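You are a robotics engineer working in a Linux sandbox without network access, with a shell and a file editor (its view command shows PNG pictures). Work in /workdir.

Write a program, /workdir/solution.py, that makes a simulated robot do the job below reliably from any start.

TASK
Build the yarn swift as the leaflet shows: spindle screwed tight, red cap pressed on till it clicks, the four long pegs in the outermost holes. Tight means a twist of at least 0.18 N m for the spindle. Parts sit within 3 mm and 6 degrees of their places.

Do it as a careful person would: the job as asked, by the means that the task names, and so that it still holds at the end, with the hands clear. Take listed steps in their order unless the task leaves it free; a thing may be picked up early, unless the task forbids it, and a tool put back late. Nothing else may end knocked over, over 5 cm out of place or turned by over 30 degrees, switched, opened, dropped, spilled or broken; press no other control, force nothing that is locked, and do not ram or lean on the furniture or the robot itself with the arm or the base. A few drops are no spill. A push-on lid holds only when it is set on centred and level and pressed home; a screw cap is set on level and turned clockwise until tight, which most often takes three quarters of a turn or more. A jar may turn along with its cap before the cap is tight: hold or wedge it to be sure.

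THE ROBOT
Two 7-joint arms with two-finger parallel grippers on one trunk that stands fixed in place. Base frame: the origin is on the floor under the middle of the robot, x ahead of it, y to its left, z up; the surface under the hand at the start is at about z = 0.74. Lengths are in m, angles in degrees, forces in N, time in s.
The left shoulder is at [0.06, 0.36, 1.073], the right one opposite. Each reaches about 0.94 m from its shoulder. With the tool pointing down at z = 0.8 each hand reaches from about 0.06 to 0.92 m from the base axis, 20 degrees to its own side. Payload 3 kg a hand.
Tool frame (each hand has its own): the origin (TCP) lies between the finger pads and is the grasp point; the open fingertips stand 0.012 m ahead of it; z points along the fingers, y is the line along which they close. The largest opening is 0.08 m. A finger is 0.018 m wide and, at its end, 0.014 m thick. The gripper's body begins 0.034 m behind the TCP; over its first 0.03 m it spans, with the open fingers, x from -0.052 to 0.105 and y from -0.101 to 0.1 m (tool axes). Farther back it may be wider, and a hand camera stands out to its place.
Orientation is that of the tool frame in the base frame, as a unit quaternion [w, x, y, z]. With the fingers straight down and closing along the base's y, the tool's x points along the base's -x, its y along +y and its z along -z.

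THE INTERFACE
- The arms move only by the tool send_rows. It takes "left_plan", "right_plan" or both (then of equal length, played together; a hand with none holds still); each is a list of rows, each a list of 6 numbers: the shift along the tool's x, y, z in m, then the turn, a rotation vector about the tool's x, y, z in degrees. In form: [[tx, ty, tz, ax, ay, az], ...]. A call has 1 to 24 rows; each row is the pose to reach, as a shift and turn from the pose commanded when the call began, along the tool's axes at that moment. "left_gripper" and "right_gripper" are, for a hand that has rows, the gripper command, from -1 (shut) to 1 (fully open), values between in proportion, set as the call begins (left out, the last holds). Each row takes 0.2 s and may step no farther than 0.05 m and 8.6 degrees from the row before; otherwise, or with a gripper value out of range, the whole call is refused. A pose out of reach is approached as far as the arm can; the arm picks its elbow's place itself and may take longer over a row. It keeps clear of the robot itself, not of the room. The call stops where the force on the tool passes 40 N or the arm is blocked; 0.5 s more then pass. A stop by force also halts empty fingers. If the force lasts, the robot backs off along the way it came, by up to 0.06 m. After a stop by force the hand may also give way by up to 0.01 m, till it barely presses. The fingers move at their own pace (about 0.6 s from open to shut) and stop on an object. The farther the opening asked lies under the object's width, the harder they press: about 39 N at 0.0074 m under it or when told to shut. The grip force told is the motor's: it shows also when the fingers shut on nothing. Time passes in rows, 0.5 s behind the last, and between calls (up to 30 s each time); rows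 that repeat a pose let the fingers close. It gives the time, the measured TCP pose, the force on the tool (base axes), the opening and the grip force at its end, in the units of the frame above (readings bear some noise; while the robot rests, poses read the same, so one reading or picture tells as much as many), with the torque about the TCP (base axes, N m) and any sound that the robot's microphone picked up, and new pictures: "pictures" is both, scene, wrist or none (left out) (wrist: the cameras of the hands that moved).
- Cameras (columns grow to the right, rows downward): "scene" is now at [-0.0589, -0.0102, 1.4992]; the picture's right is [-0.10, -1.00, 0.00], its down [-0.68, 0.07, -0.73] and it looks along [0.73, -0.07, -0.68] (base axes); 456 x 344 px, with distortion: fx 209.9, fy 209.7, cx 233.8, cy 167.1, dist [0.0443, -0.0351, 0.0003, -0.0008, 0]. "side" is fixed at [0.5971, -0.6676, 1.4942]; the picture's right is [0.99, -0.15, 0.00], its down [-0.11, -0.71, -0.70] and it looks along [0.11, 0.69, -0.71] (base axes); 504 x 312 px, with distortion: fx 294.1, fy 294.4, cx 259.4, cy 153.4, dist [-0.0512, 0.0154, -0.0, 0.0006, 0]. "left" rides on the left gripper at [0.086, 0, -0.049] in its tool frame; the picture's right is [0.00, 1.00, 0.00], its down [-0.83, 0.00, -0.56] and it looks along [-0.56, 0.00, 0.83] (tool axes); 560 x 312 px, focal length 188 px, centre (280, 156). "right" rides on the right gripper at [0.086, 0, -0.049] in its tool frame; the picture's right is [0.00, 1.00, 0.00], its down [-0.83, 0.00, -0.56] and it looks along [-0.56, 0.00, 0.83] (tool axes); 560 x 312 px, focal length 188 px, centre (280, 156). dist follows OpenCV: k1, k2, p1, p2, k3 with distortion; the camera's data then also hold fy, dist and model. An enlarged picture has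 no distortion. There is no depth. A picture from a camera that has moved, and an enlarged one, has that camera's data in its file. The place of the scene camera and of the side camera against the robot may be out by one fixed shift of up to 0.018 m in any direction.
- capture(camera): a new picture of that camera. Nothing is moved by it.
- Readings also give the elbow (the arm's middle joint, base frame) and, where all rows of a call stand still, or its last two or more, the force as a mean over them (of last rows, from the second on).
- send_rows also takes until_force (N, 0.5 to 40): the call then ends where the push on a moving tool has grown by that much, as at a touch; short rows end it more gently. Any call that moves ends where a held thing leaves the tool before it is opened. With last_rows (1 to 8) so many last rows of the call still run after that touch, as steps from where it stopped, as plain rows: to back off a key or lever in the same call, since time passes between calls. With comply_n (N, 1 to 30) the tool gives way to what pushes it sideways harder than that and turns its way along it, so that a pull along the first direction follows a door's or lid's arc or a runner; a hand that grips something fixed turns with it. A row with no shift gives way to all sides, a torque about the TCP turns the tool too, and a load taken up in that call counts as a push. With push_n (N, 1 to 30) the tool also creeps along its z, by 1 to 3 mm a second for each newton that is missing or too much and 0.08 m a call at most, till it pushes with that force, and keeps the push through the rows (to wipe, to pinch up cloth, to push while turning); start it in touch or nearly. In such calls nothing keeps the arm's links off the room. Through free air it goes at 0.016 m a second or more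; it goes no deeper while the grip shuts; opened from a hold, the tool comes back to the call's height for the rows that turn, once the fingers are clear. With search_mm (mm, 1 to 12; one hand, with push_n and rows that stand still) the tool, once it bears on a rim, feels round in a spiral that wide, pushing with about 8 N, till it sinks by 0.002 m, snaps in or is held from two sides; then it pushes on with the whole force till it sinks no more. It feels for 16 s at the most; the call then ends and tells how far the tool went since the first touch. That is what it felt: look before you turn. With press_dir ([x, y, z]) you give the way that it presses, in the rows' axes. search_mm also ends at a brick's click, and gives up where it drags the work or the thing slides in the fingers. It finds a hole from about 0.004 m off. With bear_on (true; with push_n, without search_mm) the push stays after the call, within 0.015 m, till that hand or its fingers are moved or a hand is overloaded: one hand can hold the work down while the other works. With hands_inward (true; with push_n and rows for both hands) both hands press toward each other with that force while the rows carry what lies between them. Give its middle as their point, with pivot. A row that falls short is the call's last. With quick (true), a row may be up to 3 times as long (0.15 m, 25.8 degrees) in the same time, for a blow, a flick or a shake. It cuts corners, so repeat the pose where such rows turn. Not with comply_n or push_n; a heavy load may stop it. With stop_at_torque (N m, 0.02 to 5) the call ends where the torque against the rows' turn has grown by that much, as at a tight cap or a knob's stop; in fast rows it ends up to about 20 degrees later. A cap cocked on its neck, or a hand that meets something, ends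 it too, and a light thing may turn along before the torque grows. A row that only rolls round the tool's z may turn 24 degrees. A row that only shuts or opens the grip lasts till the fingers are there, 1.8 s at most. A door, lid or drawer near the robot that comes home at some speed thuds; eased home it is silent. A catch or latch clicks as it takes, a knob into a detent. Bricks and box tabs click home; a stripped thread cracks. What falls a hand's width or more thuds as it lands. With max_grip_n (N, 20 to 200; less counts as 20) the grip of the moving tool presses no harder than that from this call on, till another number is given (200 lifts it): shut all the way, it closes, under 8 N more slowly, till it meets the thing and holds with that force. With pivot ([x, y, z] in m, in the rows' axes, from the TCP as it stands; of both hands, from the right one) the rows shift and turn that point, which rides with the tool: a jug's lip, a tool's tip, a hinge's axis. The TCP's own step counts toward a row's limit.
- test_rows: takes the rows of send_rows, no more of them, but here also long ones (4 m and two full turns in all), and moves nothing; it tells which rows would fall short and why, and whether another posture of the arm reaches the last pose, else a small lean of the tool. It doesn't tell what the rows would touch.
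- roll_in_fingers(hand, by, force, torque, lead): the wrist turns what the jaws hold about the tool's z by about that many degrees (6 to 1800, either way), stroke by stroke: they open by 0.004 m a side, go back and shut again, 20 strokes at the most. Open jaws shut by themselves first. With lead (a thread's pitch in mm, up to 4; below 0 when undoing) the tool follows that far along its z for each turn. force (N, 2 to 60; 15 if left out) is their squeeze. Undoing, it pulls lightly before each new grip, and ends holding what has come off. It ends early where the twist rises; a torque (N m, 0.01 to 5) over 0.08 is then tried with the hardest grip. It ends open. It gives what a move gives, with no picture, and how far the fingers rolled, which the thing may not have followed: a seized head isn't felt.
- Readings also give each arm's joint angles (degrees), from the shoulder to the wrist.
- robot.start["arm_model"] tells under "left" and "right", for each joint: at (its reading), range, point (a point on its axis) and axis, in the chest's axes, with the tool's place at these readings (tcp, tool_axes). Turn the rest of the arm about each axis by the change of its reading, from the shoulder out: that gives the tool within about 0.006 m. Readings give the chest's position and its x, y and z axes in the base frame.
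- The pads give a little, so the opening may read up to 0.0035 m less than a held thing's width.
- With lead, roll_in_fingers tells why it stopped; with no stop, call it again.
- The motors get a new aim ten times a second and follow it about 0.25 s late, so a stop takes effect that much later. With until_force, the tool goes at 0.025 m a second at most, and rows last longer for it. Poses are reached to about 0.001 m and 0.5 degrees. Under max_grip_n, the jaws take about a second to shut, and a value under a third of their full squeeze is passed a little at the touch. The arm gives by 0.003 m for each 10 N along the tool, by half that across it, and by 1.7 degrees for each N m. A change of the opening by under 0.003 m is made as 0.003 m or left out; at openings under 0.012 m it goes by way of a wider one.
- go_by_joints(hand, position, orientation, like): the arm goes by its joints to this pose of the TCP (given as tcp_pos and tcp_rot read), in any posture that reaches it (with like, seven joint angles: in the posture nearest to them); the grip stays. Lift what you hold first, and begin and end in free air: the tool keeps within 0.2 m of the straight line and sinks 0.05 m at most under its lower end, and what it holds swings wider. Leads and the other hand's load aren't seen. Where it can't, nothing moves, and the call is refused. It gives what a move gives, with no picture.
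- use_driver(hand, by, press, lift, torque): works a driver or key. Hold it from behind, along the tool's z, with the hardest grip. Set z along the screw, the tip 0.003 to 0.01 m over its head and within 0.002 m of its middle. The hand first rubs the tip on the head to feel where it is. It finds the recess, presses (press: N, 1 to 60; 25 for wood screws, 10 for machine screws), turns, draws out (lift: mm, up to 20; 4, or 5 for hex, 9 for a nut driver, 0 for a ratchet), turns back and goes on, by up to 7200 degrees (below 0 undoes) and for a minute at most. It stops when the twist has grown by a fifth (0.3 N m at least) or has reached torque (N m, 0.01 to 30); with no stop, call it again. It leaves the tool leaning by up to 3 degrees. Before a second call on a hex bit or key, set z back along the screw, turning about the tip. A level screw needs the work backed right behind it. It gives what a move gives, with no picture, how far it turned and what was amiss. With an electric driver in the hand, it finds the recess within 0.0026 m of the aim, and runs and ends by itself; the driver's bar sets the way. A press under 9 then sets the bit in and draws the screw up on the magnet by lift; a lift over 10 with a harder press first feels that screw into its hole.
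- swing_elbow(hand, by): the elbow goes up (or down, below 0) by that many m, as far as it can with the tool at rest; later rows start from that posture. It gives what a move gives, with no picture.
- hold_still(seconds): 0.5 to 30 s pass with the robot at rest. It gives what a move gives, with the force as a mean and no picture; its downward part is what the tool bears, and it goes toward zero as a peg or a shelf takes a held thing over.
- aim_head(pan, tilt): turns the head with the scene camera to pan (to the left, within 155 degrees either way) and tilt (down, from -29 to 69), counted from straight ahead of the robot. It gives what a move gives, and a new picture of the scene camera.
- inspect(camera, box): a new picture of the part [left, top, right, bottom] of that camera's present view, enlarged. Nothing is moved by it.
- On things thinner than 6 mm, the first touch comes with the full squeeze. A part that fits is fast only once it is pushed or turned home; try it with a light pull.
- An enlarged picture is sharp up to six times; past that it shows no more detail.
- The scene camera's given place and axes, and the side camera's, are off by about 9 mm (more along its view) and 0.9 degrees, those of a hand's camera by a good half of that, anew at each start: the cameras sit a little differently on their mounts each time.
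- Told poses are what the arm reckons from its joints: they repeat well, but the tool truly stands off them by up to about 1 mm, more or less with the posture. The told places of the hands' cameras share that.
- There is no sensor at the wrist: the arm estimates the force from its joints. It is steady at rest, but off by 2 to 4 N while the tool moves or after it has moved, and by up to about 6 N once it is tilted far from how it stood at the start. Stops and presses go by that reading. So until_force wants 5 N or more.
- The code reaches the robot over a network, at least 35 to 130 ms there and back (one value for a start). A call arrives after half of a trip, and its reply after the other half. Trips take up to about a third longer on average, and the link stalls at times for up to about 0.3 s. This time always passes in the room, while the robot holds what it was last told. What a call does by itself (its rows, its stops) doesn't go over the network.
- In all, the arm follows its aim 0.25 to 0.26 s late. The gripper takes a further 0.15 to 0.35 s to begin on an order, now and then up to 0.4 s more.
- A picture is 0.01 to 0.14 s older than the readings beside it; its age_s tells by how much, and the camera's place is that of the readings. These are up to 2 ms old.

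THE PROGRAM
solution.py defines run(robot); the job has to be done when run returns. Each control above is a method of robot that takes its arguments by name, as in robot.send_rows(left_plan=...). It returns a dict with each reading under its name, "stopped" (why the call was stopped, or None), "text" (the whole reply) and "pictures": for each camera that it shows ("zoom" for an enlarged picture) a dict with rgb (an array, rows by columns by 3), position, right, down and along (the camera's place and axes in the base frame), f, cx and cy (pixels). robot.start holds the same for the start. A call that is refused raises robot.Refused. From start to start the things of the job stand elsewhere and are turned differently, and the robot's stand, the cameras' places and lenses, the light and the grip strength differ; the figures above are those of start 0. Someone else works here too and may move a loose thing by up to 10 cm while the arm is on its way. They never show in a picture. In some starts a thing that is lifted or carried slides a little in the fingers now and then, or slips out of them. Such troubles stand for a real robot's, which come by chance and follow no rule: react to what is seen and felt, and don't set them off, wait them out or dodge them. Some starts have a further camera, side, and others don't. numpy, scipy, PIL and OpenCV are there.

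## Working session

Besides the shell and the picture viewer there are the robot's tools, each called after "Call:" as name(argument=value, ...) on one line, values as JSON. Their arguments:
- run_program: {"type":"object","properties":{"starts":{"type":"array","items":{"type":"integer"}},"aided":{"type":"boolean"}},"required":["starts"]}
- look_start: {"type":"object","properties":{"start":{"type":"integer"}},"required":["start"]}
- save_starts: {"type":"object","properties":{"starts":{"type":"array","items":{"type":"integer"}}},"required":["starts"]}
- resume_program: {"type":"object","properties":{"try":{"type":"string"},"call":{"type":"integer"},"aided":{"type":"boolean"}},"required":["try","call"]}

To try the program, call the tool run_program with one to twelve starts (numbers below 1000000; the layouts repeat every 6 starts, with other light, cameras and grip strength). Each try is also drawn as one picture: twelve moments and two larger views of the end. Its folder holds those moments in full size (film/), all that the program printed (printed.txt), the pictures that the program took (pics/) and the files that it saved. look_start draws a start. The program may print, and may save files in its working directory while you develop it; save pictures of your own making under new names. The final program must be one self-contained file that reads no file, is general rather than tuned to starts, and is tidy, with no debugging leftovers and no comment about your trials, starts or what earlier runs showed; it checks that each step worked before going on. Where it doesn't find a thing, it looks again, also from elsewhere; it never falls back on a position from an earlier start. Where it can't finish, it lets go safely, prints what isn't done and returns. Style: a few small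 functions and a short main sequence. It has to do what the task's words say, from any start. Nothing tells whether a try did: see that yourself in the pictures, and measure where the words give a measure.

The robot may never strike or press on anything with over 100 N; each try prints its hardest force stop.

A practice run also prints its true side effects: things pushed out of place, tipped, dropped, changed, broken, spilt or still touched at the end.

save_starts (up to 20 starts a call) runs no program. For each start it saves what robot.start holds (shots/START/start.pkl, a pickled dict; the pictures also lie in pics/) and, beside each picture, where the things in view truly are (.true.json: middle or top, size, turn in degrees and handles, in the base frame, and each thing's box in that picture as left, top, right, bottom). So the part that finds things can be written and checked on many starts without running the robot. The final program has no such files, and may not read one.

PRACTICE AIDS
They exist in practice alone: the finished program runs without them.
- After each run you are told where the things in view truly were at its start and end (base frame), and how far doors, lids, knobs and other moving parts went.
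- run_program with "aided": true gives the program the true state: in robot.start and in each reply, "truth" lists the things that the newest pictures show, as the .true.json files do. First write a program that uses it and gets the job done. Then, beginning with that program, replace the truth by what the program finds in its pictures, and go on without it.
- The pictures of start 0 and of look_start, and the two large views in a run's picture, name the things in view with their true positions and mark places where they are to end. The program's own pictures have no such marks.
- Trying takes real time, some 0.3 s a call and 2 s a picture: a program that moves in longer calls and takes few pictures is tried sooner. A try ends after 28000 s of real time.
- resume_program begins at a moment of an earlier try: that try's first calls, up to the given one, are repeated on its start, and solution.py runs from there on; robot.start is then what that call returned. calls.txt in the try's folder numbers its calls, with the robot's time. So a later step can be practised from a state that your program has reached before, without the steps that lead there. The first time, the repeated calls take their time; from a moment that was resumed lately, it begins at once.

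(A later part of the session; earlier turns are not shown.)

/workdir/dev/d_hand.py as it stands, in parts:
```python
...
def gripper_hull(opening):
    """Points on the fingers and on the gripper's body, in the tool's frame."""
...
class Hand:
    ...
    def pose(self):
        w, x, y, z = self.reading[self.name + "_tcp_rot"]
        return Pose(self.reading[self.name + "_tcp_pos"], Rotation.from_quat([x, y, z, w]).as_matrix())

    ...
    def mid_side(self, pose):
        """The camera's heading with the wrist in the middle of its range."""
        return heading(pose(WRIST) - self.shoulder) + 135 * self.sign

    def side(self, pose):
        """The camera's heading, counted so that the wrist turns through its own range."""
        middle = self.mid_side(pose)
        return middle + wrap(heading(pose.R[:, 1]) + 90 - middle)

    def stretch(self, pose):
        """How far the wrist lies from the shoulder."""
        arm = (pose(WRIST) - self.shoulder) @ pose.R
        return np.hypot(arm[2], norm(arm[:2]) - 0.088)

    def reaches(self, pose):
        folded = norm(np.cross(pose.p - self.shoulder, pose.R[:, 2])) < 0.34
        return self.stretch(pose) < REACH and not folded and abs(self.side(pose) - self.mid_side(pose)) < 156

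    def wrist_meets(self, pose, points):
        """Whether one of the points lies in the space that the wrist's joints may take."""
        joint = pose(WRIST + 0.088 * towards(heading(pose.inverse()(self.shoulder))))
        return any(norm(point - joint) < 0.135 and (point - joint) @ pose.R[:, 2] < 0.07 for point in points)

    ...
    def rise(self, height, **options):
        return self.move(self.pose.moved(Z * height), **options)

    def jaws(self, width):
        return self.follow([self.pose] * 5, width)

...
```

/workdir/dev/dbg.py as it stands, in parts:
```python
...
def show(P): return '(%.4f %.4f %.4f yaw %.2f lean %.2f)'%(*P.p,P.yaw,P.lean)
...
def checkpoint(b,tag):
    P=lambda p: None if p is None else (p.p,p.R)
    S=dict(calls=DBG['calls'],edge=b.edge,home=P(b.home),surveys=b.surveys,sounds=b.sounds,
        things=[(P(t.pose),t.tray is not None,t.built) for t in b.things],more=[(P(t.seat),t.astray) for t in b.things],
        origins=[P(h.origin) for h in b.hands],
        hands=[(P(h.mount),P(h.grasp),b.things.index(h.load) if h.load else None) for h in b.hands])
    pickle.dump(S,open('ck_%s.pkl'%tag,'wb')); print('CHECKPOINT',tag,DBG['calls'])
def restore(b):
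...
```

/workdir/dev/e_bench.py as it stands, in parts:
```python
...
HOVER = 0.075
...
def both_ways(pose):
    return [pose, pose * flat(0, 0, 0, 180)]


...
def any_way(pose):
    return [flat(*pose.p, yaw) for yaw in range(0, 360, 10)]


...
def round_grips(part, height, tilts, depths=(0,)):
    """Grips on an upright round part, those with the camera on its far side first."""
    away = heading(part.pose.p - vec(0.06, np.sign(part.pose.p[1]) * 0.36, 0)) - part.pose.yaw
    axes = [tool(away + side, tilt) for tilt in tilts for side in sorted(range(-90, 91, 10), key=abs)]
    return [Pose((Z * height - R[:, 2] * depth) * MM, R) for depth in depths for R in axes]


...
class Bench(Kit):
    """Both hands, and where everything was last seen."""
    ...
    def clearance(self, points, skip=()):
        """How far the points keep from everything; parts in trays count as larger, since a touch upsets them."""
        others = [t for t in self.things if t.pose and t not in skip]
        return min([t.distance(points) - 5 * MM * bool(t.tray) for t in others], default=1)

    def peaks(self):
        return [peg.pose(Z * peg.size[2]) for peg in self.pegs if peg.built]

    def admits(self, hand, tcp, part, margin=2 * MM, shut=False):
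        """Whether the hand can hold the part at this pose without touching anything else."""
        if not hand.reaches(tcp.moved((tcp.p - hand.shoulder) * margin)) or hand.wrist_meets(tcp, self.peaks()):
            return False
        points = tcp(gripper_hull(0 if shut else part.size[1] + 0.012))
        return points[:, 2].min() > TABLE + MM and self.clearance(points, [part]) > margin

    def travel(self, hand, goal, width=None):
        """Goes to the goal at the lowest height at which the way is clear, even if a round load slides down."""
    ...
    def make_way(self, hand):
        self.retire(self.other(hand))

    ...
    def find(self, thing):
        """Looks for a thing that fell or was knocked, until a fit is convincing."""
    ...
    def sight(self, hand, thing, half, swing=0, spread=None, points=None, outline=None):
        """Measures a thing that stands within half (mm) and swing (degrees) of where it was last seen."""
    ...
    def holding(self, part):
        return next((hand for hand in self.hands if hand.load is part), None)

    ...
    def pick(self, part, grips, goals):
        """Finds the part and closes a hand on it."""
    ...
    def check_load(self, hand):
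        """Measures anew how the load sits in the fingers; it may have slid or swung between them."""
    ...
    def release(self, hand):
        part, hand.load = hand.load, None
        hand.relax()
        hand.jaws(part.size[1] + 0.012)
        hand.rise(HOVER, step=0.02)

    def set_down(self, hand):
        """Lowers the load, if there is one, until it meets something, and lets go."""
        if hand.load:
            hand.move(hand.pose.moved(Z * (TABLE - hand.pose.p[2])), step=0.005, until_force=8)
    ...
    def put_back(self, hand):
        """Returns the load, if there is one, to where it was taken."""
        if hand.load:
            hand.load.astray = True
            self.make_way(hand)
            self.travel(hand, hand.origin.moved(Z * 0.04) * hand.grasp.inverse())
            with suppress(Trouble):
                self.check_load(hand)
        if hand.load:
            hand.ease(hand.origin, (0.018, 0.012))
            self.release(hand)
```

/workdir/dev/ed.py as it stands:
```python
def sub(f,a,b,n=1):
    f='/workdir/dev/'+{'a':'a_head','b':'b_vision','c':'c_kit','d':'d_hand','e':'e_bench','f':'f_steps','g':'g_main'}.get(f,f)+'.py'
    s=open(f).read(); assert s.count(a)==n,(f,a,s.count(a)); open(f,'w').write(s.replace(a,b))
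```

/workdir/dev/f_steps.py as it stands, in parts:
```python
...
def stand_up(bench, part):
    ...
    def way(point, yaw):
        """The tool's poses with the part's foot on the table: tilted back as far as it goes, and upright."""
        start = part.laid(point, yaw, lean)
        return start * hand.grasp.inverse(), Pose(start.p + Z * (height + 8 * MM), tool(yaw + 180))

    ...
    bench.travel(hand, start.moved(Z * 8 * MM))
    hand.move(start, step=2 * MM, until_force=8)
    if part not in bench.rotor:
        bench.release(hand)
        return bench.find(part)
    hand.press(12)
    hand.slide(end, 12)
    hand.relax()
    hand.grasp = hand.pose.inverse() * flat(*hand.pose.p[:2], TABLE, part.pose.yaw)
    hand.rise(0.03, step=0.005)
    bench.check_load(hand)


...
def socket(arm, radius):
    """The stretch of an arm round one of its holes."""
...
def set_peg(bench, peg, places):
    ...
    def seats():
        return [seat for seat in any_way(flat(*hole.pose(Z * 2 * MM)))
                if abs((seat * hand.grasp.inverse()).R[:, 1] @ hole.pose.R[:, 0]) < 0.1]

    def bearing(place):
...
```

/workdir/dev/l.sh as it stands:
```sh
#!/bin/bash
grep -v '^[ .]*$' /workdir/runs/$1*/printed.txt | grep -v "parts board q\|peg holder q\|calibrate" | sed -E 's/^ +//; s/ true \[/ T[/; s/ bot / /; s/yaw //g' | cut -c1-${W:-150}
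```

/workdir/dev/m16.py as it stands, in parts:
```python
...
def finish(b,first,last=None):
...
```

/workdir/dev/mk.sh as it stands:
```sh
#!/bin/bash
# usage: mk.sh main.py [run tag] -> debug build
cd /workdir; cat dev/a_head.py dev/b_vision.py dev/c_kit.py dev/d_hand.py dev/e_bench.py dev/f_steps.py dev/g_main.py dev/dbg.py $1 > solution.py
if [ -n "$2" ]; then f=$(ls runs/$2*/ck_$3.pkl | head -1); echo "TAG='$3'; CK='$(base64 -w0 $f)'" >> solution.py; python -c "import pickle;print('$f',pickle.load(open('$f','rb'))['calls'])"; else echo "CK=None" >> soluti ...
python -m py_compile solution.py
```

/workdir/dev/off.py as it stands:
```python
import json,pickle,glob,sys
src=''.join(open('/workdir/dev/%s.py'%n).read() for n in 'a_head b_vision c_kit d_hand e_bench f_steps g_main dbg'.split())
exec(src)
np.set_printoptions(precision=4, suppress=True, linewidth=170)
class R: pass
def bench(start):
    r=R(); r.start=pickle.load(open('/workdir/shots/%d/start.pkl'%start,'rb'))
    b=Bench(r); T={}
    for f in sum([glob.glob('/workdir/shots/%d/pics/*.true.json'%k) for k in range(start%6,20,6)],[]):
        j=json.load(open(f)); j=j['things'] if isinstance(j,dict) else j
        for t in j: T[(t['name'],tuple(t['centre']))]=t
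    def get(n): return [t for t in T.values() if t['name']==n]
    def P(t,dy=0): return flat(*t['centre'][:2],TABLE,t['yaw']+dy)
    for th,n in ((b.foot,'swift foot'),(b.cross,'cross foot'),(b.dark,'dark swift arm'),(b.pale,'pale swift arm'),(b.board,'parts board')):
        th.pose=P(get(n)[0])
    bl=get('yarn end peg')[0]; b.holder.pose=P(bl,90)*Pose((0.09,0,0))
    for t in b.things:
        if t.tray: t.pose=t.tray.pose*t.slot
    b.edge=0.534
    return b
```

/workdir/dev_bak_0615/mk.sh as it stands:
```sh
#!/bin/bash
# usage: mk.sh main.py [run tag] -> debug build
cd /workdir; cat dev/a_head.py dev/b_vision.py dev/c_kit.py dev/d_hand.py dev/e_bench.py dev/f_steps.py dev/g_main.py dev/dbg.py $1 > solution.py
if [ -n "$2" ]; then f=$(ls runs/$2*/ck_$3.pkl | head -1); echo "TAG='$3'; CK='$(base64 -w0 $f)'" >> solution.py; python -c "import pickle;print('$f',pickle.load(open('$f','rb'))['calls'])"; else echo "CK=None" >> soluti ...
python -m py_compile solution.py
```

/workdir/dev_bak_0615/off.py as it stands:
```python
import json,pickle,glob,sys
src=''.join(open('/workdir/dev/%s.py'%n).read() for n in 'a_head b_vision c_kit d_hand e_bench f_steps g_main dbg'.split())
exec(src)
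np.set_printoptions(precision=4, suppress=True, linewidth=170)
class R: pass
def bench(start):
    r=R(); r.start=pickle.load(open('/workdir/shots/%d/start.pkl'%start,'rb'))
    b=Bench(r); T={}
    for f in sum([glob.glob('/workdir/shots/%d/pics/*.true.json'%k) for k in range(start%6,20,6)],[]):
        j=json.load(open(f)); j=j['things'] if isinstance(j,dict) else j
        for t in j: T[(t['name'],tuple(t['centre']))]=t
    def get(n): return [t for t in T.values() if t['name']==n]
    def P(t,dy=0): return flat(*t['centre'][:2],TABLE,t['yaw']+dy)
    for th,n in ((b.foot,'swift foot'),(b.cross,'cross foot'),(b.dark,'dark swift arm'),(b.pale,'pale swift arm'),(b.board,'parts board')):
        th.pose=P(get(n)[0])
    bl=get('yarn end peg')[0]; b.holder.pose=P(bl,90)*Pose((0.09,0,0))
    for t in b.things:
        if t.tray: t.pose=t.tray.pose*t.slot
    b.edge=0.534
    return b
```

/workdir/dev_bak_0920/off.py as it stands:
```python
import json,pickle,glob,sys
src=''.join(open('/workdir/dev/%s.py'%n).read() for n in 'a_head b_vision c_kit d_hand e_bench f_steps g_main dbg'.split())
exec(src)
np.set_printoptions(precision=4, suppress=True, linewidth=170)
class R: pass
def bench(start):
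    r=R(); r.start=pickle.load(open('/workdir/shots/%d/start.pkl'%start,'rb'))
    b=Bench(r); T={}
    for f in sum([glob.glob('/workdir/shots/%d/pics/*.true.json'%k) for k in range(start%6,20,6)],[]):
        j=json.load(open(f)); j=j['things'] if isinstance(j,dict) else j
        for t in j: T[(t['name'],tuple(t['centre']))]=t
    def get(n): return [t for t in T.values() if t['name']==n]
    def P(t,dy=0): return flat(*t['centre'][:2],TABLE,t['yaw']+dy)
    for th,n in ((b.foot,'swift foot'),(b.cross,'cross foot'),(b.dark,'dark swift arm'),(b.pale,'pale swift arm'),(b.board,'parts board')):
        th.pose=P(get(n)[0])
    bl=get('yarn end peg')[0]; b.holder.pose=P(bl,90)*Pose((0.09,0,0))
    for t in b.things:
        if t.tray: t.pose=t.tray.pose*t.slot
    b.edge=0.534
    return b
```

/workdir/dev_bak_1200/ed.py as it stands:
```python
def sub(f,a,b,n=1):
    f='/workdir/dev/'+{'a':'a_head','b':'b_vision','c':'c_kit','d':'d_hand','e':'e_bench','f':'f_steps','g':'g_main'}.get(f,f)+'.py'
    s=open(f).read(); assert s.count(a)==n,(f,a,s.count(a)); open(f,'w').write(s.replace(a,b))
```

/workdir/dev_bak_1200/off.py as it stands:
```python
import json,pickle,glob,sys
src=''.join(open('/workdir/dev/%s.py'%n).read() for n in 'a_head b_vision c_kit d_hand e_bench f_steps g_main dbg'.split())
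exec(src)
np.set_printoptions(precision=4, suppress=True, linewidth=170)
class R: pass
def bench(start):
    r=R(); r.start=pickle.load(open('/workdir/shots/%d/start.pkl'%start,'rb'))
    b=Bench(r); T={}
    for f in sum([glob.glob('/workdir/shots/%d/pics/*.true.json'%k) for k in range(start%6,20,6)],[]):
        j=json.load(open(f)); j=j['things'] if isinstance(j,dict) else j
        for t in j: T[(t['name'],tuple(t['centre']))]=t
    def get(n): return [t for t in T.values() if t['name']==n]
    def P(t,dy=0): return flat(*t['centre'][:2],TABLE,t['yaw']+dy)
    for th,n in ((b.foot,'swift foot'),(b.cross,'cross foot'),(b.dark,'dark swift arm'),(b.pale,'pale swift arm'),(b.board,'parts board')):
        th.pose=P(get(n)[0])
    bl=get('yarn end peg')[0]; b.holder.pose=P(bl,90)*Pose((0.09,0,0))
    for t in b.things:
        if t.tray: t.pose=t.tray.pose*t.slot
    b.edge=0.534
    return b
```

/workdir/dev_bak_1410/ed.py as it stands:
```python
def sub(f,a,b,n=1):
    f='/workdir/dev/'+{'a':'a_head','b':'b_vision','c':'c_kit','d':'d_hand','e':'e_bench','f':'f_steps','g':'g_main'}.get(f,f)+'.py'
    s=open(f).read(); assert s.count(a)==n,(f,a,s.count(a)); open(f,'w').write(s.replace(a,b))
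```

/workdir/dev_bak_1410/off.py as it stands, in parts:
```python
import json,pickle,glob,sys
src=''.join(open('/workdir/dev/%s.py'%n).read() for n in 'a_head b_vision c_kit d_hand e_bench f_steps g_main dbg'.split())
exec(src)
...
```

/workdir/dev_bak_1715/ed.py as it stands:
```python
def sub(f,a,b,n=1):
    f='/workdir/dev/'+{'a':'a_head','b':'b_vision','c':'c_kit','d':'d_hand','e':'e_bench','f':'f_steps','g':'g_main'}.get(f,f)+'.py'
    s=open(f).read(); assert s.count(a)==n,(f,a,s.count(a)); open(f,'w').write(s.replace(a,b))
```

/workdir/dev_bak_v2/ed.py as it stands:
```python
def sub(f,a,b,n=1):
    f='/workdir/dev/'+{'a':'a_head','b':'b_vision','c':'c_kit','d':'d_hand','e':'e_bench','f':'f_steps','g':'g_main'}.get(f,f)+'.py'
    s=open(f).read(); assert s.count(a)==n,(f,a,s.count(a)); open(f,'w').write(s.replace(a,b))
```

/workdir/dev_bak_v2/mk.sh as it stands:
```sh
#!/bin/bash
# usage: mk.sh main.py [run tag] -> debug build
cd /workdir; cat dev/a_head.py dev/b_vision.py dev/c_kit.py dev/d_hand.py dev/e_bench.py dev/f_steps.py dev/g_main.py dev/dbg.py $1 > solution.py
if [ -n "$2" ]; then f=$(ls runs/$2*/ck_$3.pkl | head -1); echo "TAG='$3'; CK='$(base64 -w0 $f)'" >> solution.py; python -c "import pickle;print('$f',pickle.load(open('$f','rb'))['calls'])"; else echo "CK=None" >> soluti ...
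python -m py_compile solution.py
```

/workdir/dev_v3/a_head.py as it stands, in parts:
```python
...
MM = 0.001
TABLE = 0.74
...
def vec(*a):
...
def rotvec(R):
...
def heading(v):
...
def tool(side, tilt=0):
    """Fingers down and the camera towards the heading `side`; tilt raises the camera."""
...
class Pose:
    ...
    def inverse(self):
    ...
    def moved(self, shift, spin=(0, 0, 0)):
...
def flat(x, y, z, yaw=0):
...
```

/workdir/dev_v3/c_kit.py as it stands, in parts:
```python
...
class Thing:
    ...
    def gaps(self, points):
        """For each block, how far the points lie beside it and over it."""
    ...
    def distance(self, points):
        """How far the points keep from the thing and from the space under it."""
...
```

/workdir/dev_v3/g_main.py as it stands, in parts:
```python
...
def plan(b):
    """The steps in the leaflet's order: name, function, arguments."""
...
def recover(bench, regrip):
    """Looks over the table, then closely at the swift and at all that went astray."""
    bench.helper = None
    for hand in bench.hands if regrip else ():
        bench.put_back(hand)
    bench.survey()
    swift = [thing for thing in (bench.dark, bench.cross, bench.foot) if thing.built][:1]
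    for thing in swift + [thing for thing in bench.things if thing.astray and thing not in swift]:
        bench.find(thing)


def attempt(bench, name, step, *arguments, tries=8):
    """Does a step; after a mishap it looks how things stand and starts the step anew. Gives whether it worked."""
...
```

```bash
cd /workdir; cat > dev/t_ck.py <<'EOF'
exec(open('/workdir/dev/off.py').read())
def load(f):
    global CK
    b=bench(0); CK=base64.b64encode(open(f,'rb').read()); restore(b); return b
EOF
cat > /tmp/t1.py <<'EOF'
exec(open('/workdir/dev/t_ck.py').read())
for f in ('trouble897','trouble925','trouble995'):
    b=load('/workdir/runs/089_start60/ck_%s.pkl'%f)
    hand=b.hands[1]; part=hand.load
    print(part.name, show(part.seat), hand.grasp.p, rotvec(hand.grasp.R))
    for yaw in (-90,90):
        seat=flat(*part.seat.p,yaw)
        tcp=seat.moved(Z*0.014)*hand.grasp.inverse()
        pts=tcp(gripper_hull(part.size[1]+0.012))
        print(' ',yaw,tcp.p,'side',hand.side(tcp),'mid',hand.mid_side(tcp),'tilt',180-tcp.lean,'reach',hand.reaches(tcp),hand.stretch(tcp),'wrist',hand.wrist_meets(tcp,b.peaks()))
        print('  ',[(t.name,round(t.distance(pts)*1000,1)) for t in b.things if t is not part and t.distance(pts)<0.02])
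        t=min([t for t in b.things if t is not part],key=lambda t:t.distance(pts))
        d=np.min([np.maximum(beside,over+MM) for beside,over in t.gaps(pts)],0); print('  ',gripper_hull(part.size[1]+0.012)[d.argmin()])
EOF
python /tmp/t1.py; grep -n "^\(88[0-9]\|89[0-7]\|107[0-9]\) " runs/089_start60/joints.txt
```

```text
yarn end peg (0.6902 0.0458 0.7928 yaw -90.00 lean 0.00) [ 0.0019 -0.0003  0.0507] [   0.2553 -170.6692   -1.3323]
  -90 [0.6897 0.0522 0.8571] side 90.24275207408633 mid 111.35652969467341 tilt 9.3681154065452 reach True 0.5964627695177477 wrist False
   [('skein peg 4', np.float64(-0.6))]
   [ 0.117   0.0042 -0.046 ]
  90 [0.6907 0.0395 0.8571] side 270.2427520740863 mid 105.81969973592919 tilt 9.3681154065452 reach False 0.6385156212315435 wrist False
   []
   [ 0.006 -0.027  0.012]
yarn end peg (0.6902 0.0460 0.7928 yaw -90.00 lean 0.00) [ 0.0016 -0.0003  0.051 ] [   0.2377 -170.6064   -1.0136]
  -90 [0.6898 0.0527 0.8574] side 90.21413816934775 mid 111.44508969004279 tilt 9.41504636110352 reach True 0.5968732469318291 wrist False
   [('skein peg 4', np.float64(-1.0))]
   [ 0.117   0.0042 -0.046 ]
  90 [0.6905 0.0392 0.8574] side 270.21413816934773 mid 105.74566741075833 tilt 9.41504636110352 reach False 0.6379023083603672 wrist False
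   []
   [ 0.006 -0.027  0.012]
yarn end peg (0.6899 0.0454 0.7928 yaw -90.00 lean 0.00) [ 0.0014 -0.0005  0.0509] [   0.1257 -170.6951   -1.3176]
  -90 [0.6896 0.0522 0.8573] side 90.15529219858072 mid 111.34812581247044 tilt 9.341644568068233 reach True 0.5963974707960878 wrist False
   [('skein peg 4', np.float64(-1.2))]
   [ 0.117   0.0042 -0.046 ]
  90 [0.6903 0.0386 0.8573] side 270.1552921985807 mid 105.74433616393458 tilt 9.341644568068233 reach False 0.638462773837611 wrist False
   []
   [ 0.006 -0.027  0.012]
101:880 r [10.2, 38.0, 22.2, 109.3, -22.7, 37.0, -133.6] [ 0.5892 -0.0304  0.8069] 0
102:881 r [10.1, 38.0, 22.3, 109.4, -22.7, 37.0, -133.7] [ 0.5892 -0.0306  0.807 ] 0
103:882 r [7.0, 29.8, 26.4, 110.3, -18.4, 44.1, -136.4] [ 0.5893 -0.0304  0.8821] 0
104:884 r [1.2, 22.7, 10.4, 105.0, -4.8, 52.7, -76.5] [ 0.6888 -0.2411  0.9592] -90
105:886 r [1.2, 22.7, 10.4, 105.0, -4.9, 52.7, -76.5] [ 0.6888 -0.241   0.9594] -90
106:887 r [3.9, 25.6, 7.5, 106.9, -4.7, 47.9, -76.1] [ 0.6863 -0.2412  0.9185] -90
107:888 r [3.5, 26.3, 7.7, 107.2, -4.5, 46.7, -76.8] [ 0.6863 -0.2423  0.9099] -90
108:889 l [-27.5, -6.7, 10.5, 136.6, 1.6, 50.0, -153.1] [0.5202 0.4994 1.0056] 45
109:890 l [-12.5, 9.8, 22.1, 123.9, 0.9, 47.8, -103.9] [0.6049 0.2611 0.9627] 67
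110:891 l [7.9, 38.0, 22.6, 90.9, -7.5, 48.8, -59.5] [0.6902 0.0247 0.92  ] 90
111:892 l [8.4, 40.7, 21.9, 91.6, -8.4, 45.6, -59.3] [0.6893 0.0248 0.8873] 90
112:894 l [8.2, 41.0, 22.2, 91.1, -7.8, 46.1, -59.7] [0.6892 0.024  0.8873] 90
113:895 l [8.4, 42.8, 21.7, 91.2, -8.3, 44.3, -59.7] [0.6894 0.0245 0.8679] 90
221:1070 r [8.8, 26.0, 1.9, 107.4, -1.0, 46.3, -78.1] [ 0.6863 -0.2424  0.9101] -91
222:1071 l [21.5, 40.5, 4.3, 93.9, 5.4, 41.8, -69.2] [0.6898 0.05   0.8508] 90
223:1072 r [8.9, 26.2, 1.9, 107.1, -1.0, 46.4, -78.0] [ 0.6871 -0.2415  0.9098] -91
224:1073 l [20.9, 40.7, 4.7, 93.9, 6.0, 41.7, -69.8] [0.6899 0.0507 0.8487] 90
225:1074 r [8.8, 26.1, 1.9, 107.3, -1.0, 46.4, -78.2] [ 0.6866 -0.2427  0.9102] -91
226:1075 l [21.2, 40.8, 4.6, 94.1, 5.7, 41.2, -69.6] [0.6895 0.0508 0.8468] 90
227:1076 r [8.9, 26.1, 1.9, 107.3, -1.0, 46.4, -78.1] [ 0.6866 -0.2418  0.9103] -91
228:1077 l [21.3, 41.1, 4.5, 94.0, 5.6, 41.1, -69.5] [0.6897 0.0505 0.8443] 90
229:1078 r [8.8, 26.1, 1.9, 107.4, -1.0, 46.3, -78.2] [ 0.6862 -0.2427  0.9096] -91
230:1079 l [21.3, 41.4, 4.4, 93.8, 5.5, 41.3, -69.4] [0.6896 0.0507 0.8427] 90
```

```bash
cd /workdir; cat > /tmp/e1.py <<'EOF'
exec(open('/workdir/dev/ed.py').read())
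sub('f','''        return [seat for seat in any_way(flat(*hole.pose(Z * 2 * MM)))
                if abs((seat * hand.grasp.inverse()).R[:, 1] @ hole.pose.R[:, 0]) < 0.1]
''','''        """Those in which the fingers close across the arm, or as nearly so as there is room for."""
        ways = [(seat, seat * hand.grasp.inverse()) for seat in any_way(flat(*hole.pose(Z * 2 * MM)))]
        ways = [(seat, tcp) for seat, tcp in ways if bench.admits(hand, tcp, peg, 0)] or ways
        skews = [abs(tcp.R[:, 1] @ hole.pose.R[:, 0]) for _, tcp in ways]
        return [seat for (seat, _), skew in zip(ways, skews) if skew < max(0.1, min(skews) + 0.05)]
''')
sub('f','''    hand.grasp = hand.pose.inverse() * flat(*hand.pose.p[:2], TABLE, part.pose.yaw)
''','''    hand.origin = flat(*hand.pose.p[:2], TABLE, part.pose.yaw)
    hand.grasp = hand.pose.inverse() * hand.origin
''')
sub('e','''        """Returns the load, if there is one, to where it was taken."""
        if hand.load:
            hand.load.astray = True
            self.make_way(hand)
            self.travel(hand, hand.origin.moved(Z * 0.04) * hand.grasp.inverse())
            with suppress(Trouble):
                self.check_load(hand)
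        if hand.load:
''','''        """Returns the load, if there is one, to where it was taken, provided that the hand still has room there."""
        part = hand.load
        if not (part and self.admits(hand, hand.origin.moved(Z * 0.01) * hand.grasp.inverse(), part, -5 * MM)):
            return
        part.astray = True
        self.make_way(hand)
        self.travel(hand, hand.origin.moved(Z * 0.04) * hand.grasp.inverse())
        with suppress(Trouble):
            self.check_load(hand)
        if hand.load:
''')
sub('g','''    for thing in swift + [thing for thing in bench.things if thing.astray and thing not in swift]:
        bench.find(thing)
''','''    for thing in swift + [thing for thing in bench.things if thing.astray and thing not in swift]:
        if not bench.holding(thing):
            bench.find(thing)
''')
EOF
python /tmp/e1.py
cat > /tmp/t2.py <<'EOF'
exec(open('/workdir/dev/t_ck.py').read())
import time
b=load('/workdir/runs/089_start60/ck_trouble897.pkl')
hand=b.hands[1]; peg=hand.load
def seats(hole,peg):
    ways = [(seat, seat * hand.grasp.inverse()) for seat in any_way(flat(*hole.pose(Z * 2 * MM)))]
    ways = [(seat, tcp) for seat, tcp in ways if b.admits(hand, tcp, peg, 0)] or ways
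    skews = [abs(tcp.R[:, 1] @ hole.pose.R[:, 0]) for _, tcp in ways]
    return [(round(seat.yaw),round(hand.side(t)),round(b.clearance(t(gripper_hull(0.026)),[peg])/MM,1)) for (seat, t), skew in zip(ways, skews) if skew < max(0.1, min(skews) + 0.05)]
t=time.time(); print(seats(socket(b.pale,75),peg), time.time()-t)
for h in (38,42,47):
  for tilt in (0,15,30):
    hand.grasp=Pose(Z*h*MM,tool(0,tilt)).inverse(); print(h,tilt,seats(socket(b.pale,75),peg))
peg=b.pegs[3]; peg.built=False; b.blue.pose=b.holder.pose*b.blue.slot
for h in (70,88,97):
  for tilt in (-10,0,15,30):
    hand.grasp=Pose(Z*h*MM,tool(0,tilt)).inverse(); print(h,tilt,seats(socket(b.pale,210),peg))
EOF
python /tmp/t2.py
```

```text
[(80, 260, np.float64(24.1)), (-80, 100, np.float64(0.5))] 0.014355182647705078
38 0 [(90, 90, np.float64(12.7))]
38 15 [(90, 90, np.float64(11.9))]
38 30 [(90, 90, np.float64(4.9)), (-90, 270, np.float64(11.6))]
42 0 [(90, 90, np.float64(12.7))]
42 15 [(90, 90, np.float64(15.9))]
42 30 [(90, 90, np.float64(8.9)), (-90, 270, np.float64(15.6))]
47 0 [(90, 90, np.float64(12.7))]
47 15 [(90, 90, np.float64(20.9))]
47 30 [(90, 90, np.float64(13.9)), (-90, 270, np.float64(20.6))]
70 -10 [(90, 90, np.float64(44.1)), (-90, 270, np.float64(44.1))]
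70 0 [(90, 90, np.float64(45.0)), (-90, 270, np.float64(45.0))]
70 15 [(90, 90, np.float64(43.9)), (-90, 270, np.float64(43.9))]
70 30 [(90, 90, np.float64(43.6)), (-90, 270, np.float64(43.6))]
88 -10 [(90, 90, np.float64(62.1)), (-90, 270, np.float64(62.1))]
88 0 [(90, 90, np.float64(63.0)), (-90, 270, np.float64(63.0))]
88 15 [(90, 90, np.float64(61.9)), (-90, 270, np.float64(61.9))]
88 30 [(90, 90, np.float64(61.6)), (-90, 270, np.float64(61.6))]
97 -10 [(90, 90, np.float64(71.1)), (-90, 270, np.float64(71.1))]
97 0 [(90, 90, np.float64(72.0)), (-90, 270, np.float64(72.0))]
97 15 [(90, 90, np.float64(70.9)), (-90, 270, np.float64(70.9))]
97 30 [(90, 90, np.float64(70.6)), (-90, 270, np.float64(70.6))]
```

```bash
cd /workdir; cat > /tmp/e2.py <<'EOF'
exec(open('/workdir/dev/ed.py').read())
sub('f','''        """Those in which the fingers close across the arm, or as nearly so as there is room for."""
        ways = [(seat, seat * hand.grasp.inverse()) for seat in any_way(flat(*hole.pose(Z * 2 * MM)))]
        ways = [(seat, tcp) for seat, tcp in ways if bench.admits(hand, tcp, peg, 0)] or ways
        skews = [abs(tcp.R[:, 1] @ hole.pose.R[:, 0]) for _, tcp in ways]
        return [seat for (seat, _), skew in zip(ways, skews) if skew < max(0.1, min(skews) + 0.05)]
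''','''        """Those in which the fingers close across the arm, or a little askew if the hand has no room that way."""
        tcp = hand.grasp.inverse()
        yaw = hole.pose.yaw + 90 - heading(tcp.R[:, 1])
        pairs = [both_ways(flat(*hole.pose(Z * 2 * MM), yaw + skew)) for skew in (0, 25, -25)]
        return next((pair for pair in pairs if any(bench.admits(hand, seat * tcp, peg) for seat in pair)), pairs[0])
''')
EOF
python /tmp/e2.py
cat > /tmp/t2.py <<'EOF'
exec(open('/workdir/dev/t_ck.py').read())
import time
b=load('/workdir/runs/089_start60/ck_trouble897.pkl')
hand=b.hands[1]; peg=hand.load
def seats(hole,peg):
    tcp = hand.grasp.inverse()
    yaw = hole.pose.yaw + 90 - heading(tcp.R[:, 1])
    pairs = [both_ways(flat(*hole.pose(Z * 2 * MM), yaw + skew)) for skew in (0, 25, -25)]
    S=next((pair for pair in pairs if any(b.admits(hand, seat * tcp, peg) for seat in pair)), pairs[0])
    return [(round(seat.yaw),round(hand.side(seat*tcp)),hand.reaches(seat*tcp),float(round(b.clearance((seat*tcp)(gripper_hull(0.026)),[peg])/MM,1))) for seat in S]
t=time.time(); print(seats(socket(b.pale,75),peg), time.time()-t)
for h in (30,38,47):
  for tilt in (-15,0,15,30):
    hand.grasp=Pose(Z*h*MM,tool(0,tilt)).inverse(); print(h,tilt,seats(socket(b.pale,75),peg))
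peg=b.pegs[3]; peg.built=False; b.blue.pose=b.holder.pose*b.blue.slot
for h in (88,):
  for tilt in (-10,0,15,30):
    hand.grasp=Pose(Z*h*MM,tool(0,tilt)).inverse(); print(h,tilt,seats(socket(b.pale,210),peg))
EOF
python /tmp/t2.py
sed -n '/^TAGS/,/^def run/p' dev/m16.py | grep -v '^def run' > /tmp/mB.py
cat >> /tmp/mB.py <<'EOF'
def run(robot):
    b=Bench(robot); restore(b)
    finish(b,13)
EOF
dev/mk.sh /tmp/mB.py 089_start60 staged; head -3 runs/089_start60/calls.txt; wc -l runs/089_start60/calls.txt; sed -n 812,817p runs/089_start60/calls.txt | cut -c1-150
```

```text
[(114, -66, False, 24.1), (-66, 114, True, 24.1)] 0.0024106502532958984
30 -15 [(-66, -66, False, 3.9), (114, 114, True, 3.8)]
30 0 [(-91, 269, False, 5.0), (89, 89, True, 5.0)]
30 15 [(-91, 269, False, 3.9), (89, 89, True, 3.9)]
30 30 [(-91, 269, True, 3.6), (89, 89, True, -3.1)]
38 -15 [(-66, -66, False, 11.8), (114, 114, True, 11.8)]
38 0 [(-91, 269, False, 13.0), (89, 89, True, 13.0)]
38 15 [(-91, 269, False, 11.9), (89, 89, True, 11.9)]
38 30 [(-91, 269, True, 11.6), (89, 89, True, 4.9)]
47 -15 [(-66, -66, False, 20.8), (114, 114, True, 20.8)]
47 0 [(-91, 269, False, 22.0), (89, 89, True, 13.1)]
47 15 [(-91, 269, False, 20.9), (89, 89, True, 20.9)]
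47 30 [(-91, 269, True, 20.6), (89, 89, True, 13.9)]
88 -10 [(-91, 269, True, 62.1), (89, 89, True, 62.1)]
88 0 [(-91, 269, True, 63.0), (89, 89, True, 63.0)]
88 15 [(-91, 269, True, 61.9), (89, 89, True, 61.9)]
88 30 [(-91, 269, True, 61.6), (89, 89, True, 61.6)]
runs/089_start60/ck_staged.pkl 814
1 1.0 s send_rows
2 5.1 s send_rows
3 9.1 s send_rows
1132 runs/089_start60/calls.txt
812 1380.6 s capture
813 1381.1 s inspect
814 1382.5 s inspect
815 1388.3 s send_rows
816 1390.4 s go_by_joints
817 1395.0 s send_rows
```

Call:
resume_program(try="089_start60", call=814, aided=true)

```text
start 60: the program ran to its end; ended at 1636 s after 139 calls; force stops 0; side effects: none; picture: runs/090_start60/film.png
truly, at the start (base frame, m): swift foot middle [0.806, -0.067, 0.75], turned -117.0 degrees; cross foot middle [0.804, 0.177, 0.75], turned 2.0 degrees; spacer ring middle [0.867, -0.288, 0.777], turned -92.0 degrees; bearing washer middle [0.865, -0.353, 0.774], turned -92.0 degrees; top washer middle [0.864, -0.408, 0.774], turned -92.0 degrees; dark swift arm middle [0.678, -0.097, 0.748], turned -90.0 degrees; pale swift arm middle [0.594, -0.103, 0.748], turned -88.0 degrees; skein peg middle [0.757, 0.283, 0.798], turned -87.0 degrees; skein peg middle [0.802, 0.285, 0.798], turned -87.0 degrees; skein peg middle [0.847, 0.287, 0.798], turned -87.0 degrees; skein peg middle [0.892, 0.289, 0.798], turned -87.0 degrees; yarn end peg middle [0.712, 0.281, 0.773], turned -87.0 degrees; spindle middle [0.796, -0.301, 0.786], turned -92.0 degrees; spindle cap middle [0.794, -0.381, 0.776], turned -92.0 degrees; parts board middle [0.83, -0.342, 0.758], turned -92.0 degrees
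truly, at the end (base frame, m): swift foot middle [0.688, -0.03, 0.75], turned -109.0 degrees; cross foot middle [0.688, -0.03, 0.75], turned -19.0 degrees; spacer ring middle [0.688, -0.031, 0.781], turned -82.0 degrees; top washer middle [0.687, -0.03, 0.809], turned 91.0 degrees; dark swift arm middle [0.687, -0.03, 0.799], turned 121.0 degrees; pale swift arm middle [0.687, -0.03, 0.799], turned -149.0 degrees; skein peg middle [0.793, -0.212, 0.845], turned -142.0 degrees; skein peg middle [0.507, -0.14, 0.845], turned 130.0 degrees; skein peg middle [0.582, 0.148, 0.845], turned 43.0 degrees; skein peg middle [0.867, 0.079, 0.845], turned -44.0 degrees; yarn end peg middle [0.751, 0.008, 0.82], turned 32.0 degrees; spindle middle [0.688, -0.03, 0.782], turned -115.0 degrees; spindle cap middle [0.688, -0.031, 0.824], turned -96.0 degrees; parts board middle [0.83, -0.342, 0.758], turned -92.0 degrees; peg holder middle [0.802, 0.286, 0.75], turned -87.0 degrees
.7931 yaw -65.77 lean 2.71) true [0.687, 0.043] bot 0.793 yaw 91.0 tilt 2
CHECKPOINT blue 941
CHECKPOINT cap2 941
SPIN -60.5 0 right
  fit 19 dark arm q=0.96 (0.6877 -0.0303 0.7905 yaw 1.08 lean 0.08) true [0.688, -0.031] bot 0.791 yaw -179.0 tilt 0
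  fit 20 dark arm q=0.95 (0.6875 -0.0303 0.7906 yaw -59.34 lean 0.05) true [0.687, -0.03] bot 0.791 yaw 121.0 tilt 0
CHECKPOINT finish 952
ALL DONE
                                                                                                                                                                                                                                                                                                                                                                                                                                                                                                                                                                                                                                                                                                                                                                                                                                                                                                                                                                                                                                                                                                                                                                                                                                                                                                                                                                                                                                                                                                                                                                                                                                                                                                                                                                                                                                                                                                                                                                                                                                                                                                                                                                                    .
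```

```bash
cd /workdir; cat > /tmp/e3.py <<'EOF'
exec(open('/workdir/dev/ed.py').read())
sub('f','''    hand.rise(HOVER, step=0.02)
    bench.sight(hand, arm, 4, 5)
''','''    hand.rise(HOVER, step=0.02)
    if aside:
        bench.sight(hand, bench.cross, 4, 8)
    bench.sight(hand, arm, 4, 5)
''')
EOF
python /tmp/e3.py
sed -n '/^TAGS/,/^def run/p' dev/m16.py | grep -v '^def run' > /tmp/mB.py
cat >> /tmp/mB.py <<'EOF'
def slip(b,part,grips,off,z=0.11):
    hand=b.pick(part,grips,()); hand.rise(0.03,step=0.005); b.make_way(hand)
    p=b.foot.pose.p+vec(*off,0)
    tcp=Pose((*p[:2],TABLE+z),hand.pose.R); print('DROP',hand.name,hand.reaches(tcp),b.admits(hand,tcp,part))
    b.travel(hand,tcp)
    hand.load=None; hand.jaws(part.size[1]+0.012); part.astray=True
    recover(b,False)
def run(robot):
    b=Bench(robot); restore(b); print(show(b.foot.pose),show(b.dark.pose))
    slip(b,b.washer,round_grips(b.washer,2.5,(25,),(7,)),(0.0,-0.055))
    checkpoint(b,'stagedW')
    print('WASHER',attempt(b,*plan(b)[10]))
    checkpoint(b,'washer')
    slip(b,b.cap,round_grips(b.cap,15,(0,)),(0.01,-0.06))
    checkpoint(b,'stagedC')
    print('CAP',attempt(b,*plan(b)[11]))
    checkpoint(b,'cap')
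    print(' '*2100+'.')
EOF
dev/mk.sh /tmp/mB.py 087_start60 pale
```

```text
runs/087_start60/ck_pale.pkl 410
```

Call:
resume_program(try="087_start60", call=410, aided=true)

```text
start 60: the program ran to its end; ended at 1689 s after 426 calls; force stops 0; side effects: swift holder tipped; picture: runs/091_start60/film.png
truly, at the start (base frame, m): swift foot middle [0.806, -0.067, 0.75], turned -117.0 degrees; cross foot middle [0.804, 0.177, 0.75], turned 2.0 degrees; spacer ring middle [0.867, -0.288, 0.777], turned -92.0 degrees; bearing washer middle [0.865, -0.353, 0.774], turned -92.0 degrees; top washer middle [0.864, -0.408, 0.774], turned -92.0 degrees; dark swift arm middle [0.678, -0.097, 0.748], turned -90.0 degrees; pale swift arm middle [0.594, -0.103, 0.748], turned -88.0 degrees; skein peg middle [0.757, 0.283, 0.798], turned -87.0 degrees; skein peg middle [0.802, 0.285, 0.798], turned -87.0 degrees; skein peg middle [0.847, 0.287, 0.798], turned -87.0 degrees; skein peg middle [0.892, 0.289, 0.798], turned -87.0 degrees; yarn end peg middle [0.712, 0.281, 0.773], turned -87.0 degrees; spindle middle [0.796, -0.301, 0.786], turned -92.0 degrees; spindle cap middle [0.794, -0.381, 0.776], turned -92.0 degrees; parts board middle [0.83, -0.342, 0.758], turned -92.0 degrees
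truly, at the end (base frame, m): swift foot middle [0.686, 0.137, 0.75], turned -105.0 degrees; cross foot middle [0.686, 0.137, 0.75], turned -15.0 degrees; spacer ring middle [0.686, 0.137, 0.781], turned -85.0 degrees; bearing washer middle [0.686, 0.137, 0.788], turned -82.0 degrees; top washer middle [0.686, 0.078, 0.762], turned -34.0 degrees; dark swift arm middle [0.686, 0.137, 0.799], turned -30.0 degrees; pale swift arm middle [0.686, 0.137, 0.799], turned 60.0 degrees; skein peg middle [0.747, 0.376, 0.756], turned 49.0 degrees; skein peg middle [0.797, 0.379, 0.756], turned 138.0 degrees; skein peg middle [0.841, 0.38, 0.756], turned 79.0 degrees; skein peg middle [0.885, 0.38, 0.756], turned 110.0 degrees; yarn end peg middle [0.707, 0.344, 0.762], turned 94.0 degrees; spindle middle [0.686, 0.137, 0.782], turned -111.0 degrees; spindle cap middle [0.737, 0.081, 0.752], turned -69.0 degrees; peg holder middle [0.797, 0.322, 0.765], turned 49.0 degrees; parts board middle [0.83, -0.342, 0.758], turned -92.0 degrees
 0.322] bot 0.740 yaw 49.0 tilt 90 ['0.26']
  fit 146 dark arm q=0.95 (0.6873 0.1394 0.7906 yaw 149.70 lean 2.28) true [0.686, 0.137] bot 0.791 yaw -30.0 tilt 0 find
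  fit 147 red cap q=0.86 (0.7380 0.0827 0.7613 yaw 162.72 lean 177.86) true [0.737, 0.081] bot 0.740 yaw -69.0 tilt 180 find
red cap: the red cap lies where no hand can grip it
CHECKPOINT trouble836 836
CAP False
CHECKPOINT cap 836
                                                                                                                                                                                                                                                                                                                                                                                                                                                                                                                                                                                                                                                                                                                                                                                                                                                                                                                                                                                                                                                                                                                                                                                                                                                                                                                                                                                                                                                                                                                                                                                                                                                                                                                                                                                                                                                                                                                                                                                                                                                                                                                                                                                    .
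```

```bash
cd /workdir; W=190 dev/l.sh 091 | awk '!/find$/ || NR<14' | head -90
```

```text
(0.6858 -0.0201 0.7400 74.77 lean 0.00) (0.6862 -0.0204 0.7904 119.66 lean 0.25)
fit 1 top washer q=0.63 (0.8632 -0.4080 0.7718 -92.59 lean 0.04) T[0.864, -0.408] 0.772 -92.0 tilt 0
DROP right True True
fit 8 dark arm q=0.76 (0.6867 -0.0202 0.7909 119.66 lean 0.44) T[0.687, -0.02] 0.791 -60.0 tilt 0 find
fit 9 top washer q=0.28 (0.8687 -0.4123 0.7632 -99.84 lean 1.83) T[0.686, -0.079] 0.760 -35.0 tilt 180 find
fit 10 top washer q=0.77 (0.6860 -0.0786 0.7588 -131.44 lean 1.56) T[0.686, -0.079] 0.760 -35.0 tilt 180 find
CHECKPOINT stagedW 441
DRAG right [-0.0849 -0.0849  0.    ] (0.6861 -0.0785 0.7820 30.00 lean 180.00)
fit 11 top washer q=0.01 (0.6846 -0.0785 0.7600 -131.43 lean 0.00) T[0.686, -0.079] 0.760 -35.0 tilt 180
top washer: the top washer is not seen where it should be
CHECKPOINT trouble444 444
fit 14 dark arm q=0.75 (0.6866 -0.0197 0.7907 119.72 lean 0.71) T[0.687, -0.02] 0.791 -60.0 tilt 0 find
fit 15 top washer q=0.87 (0.6863 -0.0788 0.7571 -149.90 lean 2.90) T[0.686, -0.079] 0.760 -35.0 tilt 180 find
SPIN 37.5 0 right
fit 16 dark arm q=0.90 (0.6864 -0.0200 0.7905 119.74 lean 0.71) T[0.687, -0.02] 0.791 -60.0 tilt 0
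fit 17 dark arm q=0.91 (0.6860 -0.0206 0.7905 157.47 lean 0.05) T[0.686, -0.021] 0.791 -23.0 tilt 0
SPIN 0.0 80 left
fit 18 pale arm q=0.95 (0.6866 -0.0197 0.7911 -113.28 lean 0.00) T[0.686, -0.021] 0.791 67.0 tilt 0
fit 19 cross foot q=0.76 (0.6855 0.0602 0.7402 -15.84 lean 0.19) T[0.686, 0.059] 0.740 -16.0 tilt 0
fit 20 pale arm q=0.95 (0.6858 0.0601 0.7911 -113.53 lean 0.02) T[0.686, 0.059] 0.791 67.0 tilt 0
fit 21 top washer q=0.08 (0.6724 -0.0770 0.7600 -149.92 lean 0.00) T[0.685, 0.0] 0.760 -35.0 tilt 180
top washer: the top washer is not seen where it should be
CHECKPOINT trouble490 490
top washer: the top washer lies where no hand can grip it
CHECKPOINT trouble512 512
SPIN -7.5 0 left
fit 40 pale arm q=0.91 (0.6858 0.0597 0.7913 -113.53 lean 0.02) T[0.686, 0.059] 0.791 67.0 tilt 0
fit 41 pale arm q=0.81 (0.6861 0.0597 0.7913 -120.74 lean 0.02) T[0.686, 0.058] 0.791 59.0 tilt 0
DRAG left [-0.   -0.09  0.  ] (0.6843 0.0028 0.7904 150.00 lean 180.00)
fit 42 top washer q=0.04 (0.6824 0.0037 0.7657 47.94 lean 11.82) T[0.685, 0.0] 0.760 -35.0 tilt 180
top washer: the top washer is not seen where it should be
CHECKPOINT trouble543 543
SPIN -7.5 0 left
fit 47 pale arm q=0.95 (0.6863 0.0586 0.7915 -120.62 lean 0.06) T[0.686, 0.058] 0.791 59.0 tilt 0
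fit 48 pale arm q=0.95 (0.6861 0.0595 0.7916 -128.43 lean 0.01) T[0.686, 0.059] 0.791 52.0 tilt 0
DRAG left [-0.06   -0.1039  0.    ] (0.6855 0.0022 0.7822 120.00 lean 180.00)
fit 49 top washer q=0.34 (0.6849 0.0012 0.7595 60.27 lean 2.94) T[0.685, 0.0] 0.760 -35.0 tilt 180
top washer: the top washer is not seen where it should be
CHECKPOINT trouble574 574
SPIN 15.0 0 left
fit 61 pale arm q=0.82 (0.6862 0.0592 0.7917 -128.37 lean 0.00) T[0.686, 0.059] 0.791 52.0 tilt 0
fit 62 pale arm q=0.95 (0.6862 0.0590 0.7917 -113.40 lean 0.01) T[0.686, 0.058] 0.791 67.0 tilt 0
SPIN 0.0 80 left
fit 63 pale arm q=0.86 (0.6865 0.0591 0.7916 -113.38 lean 0.08) T[0.686, 0.058] 0.791 67.0 tilt 0
fit 64 cross foot q=0.78 (0.6860 0.1383 0.7402 -14.93 lean 0.19) T[0.686, 0.137] 0.740 -15.0 tilt 0
fit 65 pale arm q=0.93 (0.6860 0.1383 0.7923 -112.55 lean 0.18) T[0.686, 0.137] 0.788 67.0 tilt 1
fit 66 top washer q=0.03 (0.6722 0.0036 0.7600 83.35 lean 0.01) T[0.686, 0.078] 0.760 -34.0 tilt 180
top washer: the top washer is not seen where it should be
CHECKPOINT trouble626 626
SPIN -7.5 0 left
fit 74 dark arm q=0.90 (0.6859 0.1392 0.7906 157.24 lean 1.82) T[0.686, 0.137] 0.791 -23.0 tilt 0
fit 75 dark arm q=0.90 (0.6861 0.1389 0.7904 149.70 lean 0.04) T[0.686, 0.137] 0.791 -30.0 tilt 0
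DRAG left [-0.   -0.09  0.  ] (0.6866 0.0801 0.7835 150.00 lean 180.00)
fit 76 top washer q=0.04 (0.6866 0.0792 0.7599 -8.24 lean 7.03) T[0.686, 0.078] 0.760 -34.0 tilt 180
top washer: the top washer is not seen where it should be
CHECKPOINT trouble657 657
DRAG left [-0.   -0.09  0.  ] (0.6871 0.0805 0.7820 150.00 lean 180.00)
fit 82 top washer q=0.07 (0.6858 0.0797 0.7600 16.66 lean 0.00) T[0.686, 0.078] 0.760 -34.0 tilt 180
top washer: the top washer is not seen where it should be
CHECKPOINT trouble676 676
WASHER False
CHECKPOINT washer 676
fit 83 red cap q=0.85 (0.7937 -0.3810 0.7632 -92.15 lean 0.10) T[0.794, -0.381] 0.764 -92.0 tilt 0
DROP right True True
CHECKPOINT stagedC 711
red cap: the red cap lies where no hand can grip it
CHECKPOINT trouble711 711
red cap: the red cap lies where no hand can grip it
CHECKPOINT trouble727 727
red cap: the red cap lies where no hand can grip it
CHECKPOINT trouble742 742
red cap: the red cap lies where no hand can grip it
CHECKPOINT trouble764 764
red cap: the red cap lies where no hand can grip it
CHECKPOINT trouble780 780
red cap: the red cap lies where no hand can grip it
CHECKPOINT trouble797 797
red cap: the red cap lies where no hand can grip it
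CHECKPOINT trouble819 819
red cap: the red cap lies where no hand can grip it
CHECKPOINT trouble836 836
CAP False
CHECKPOINT cap 836
```

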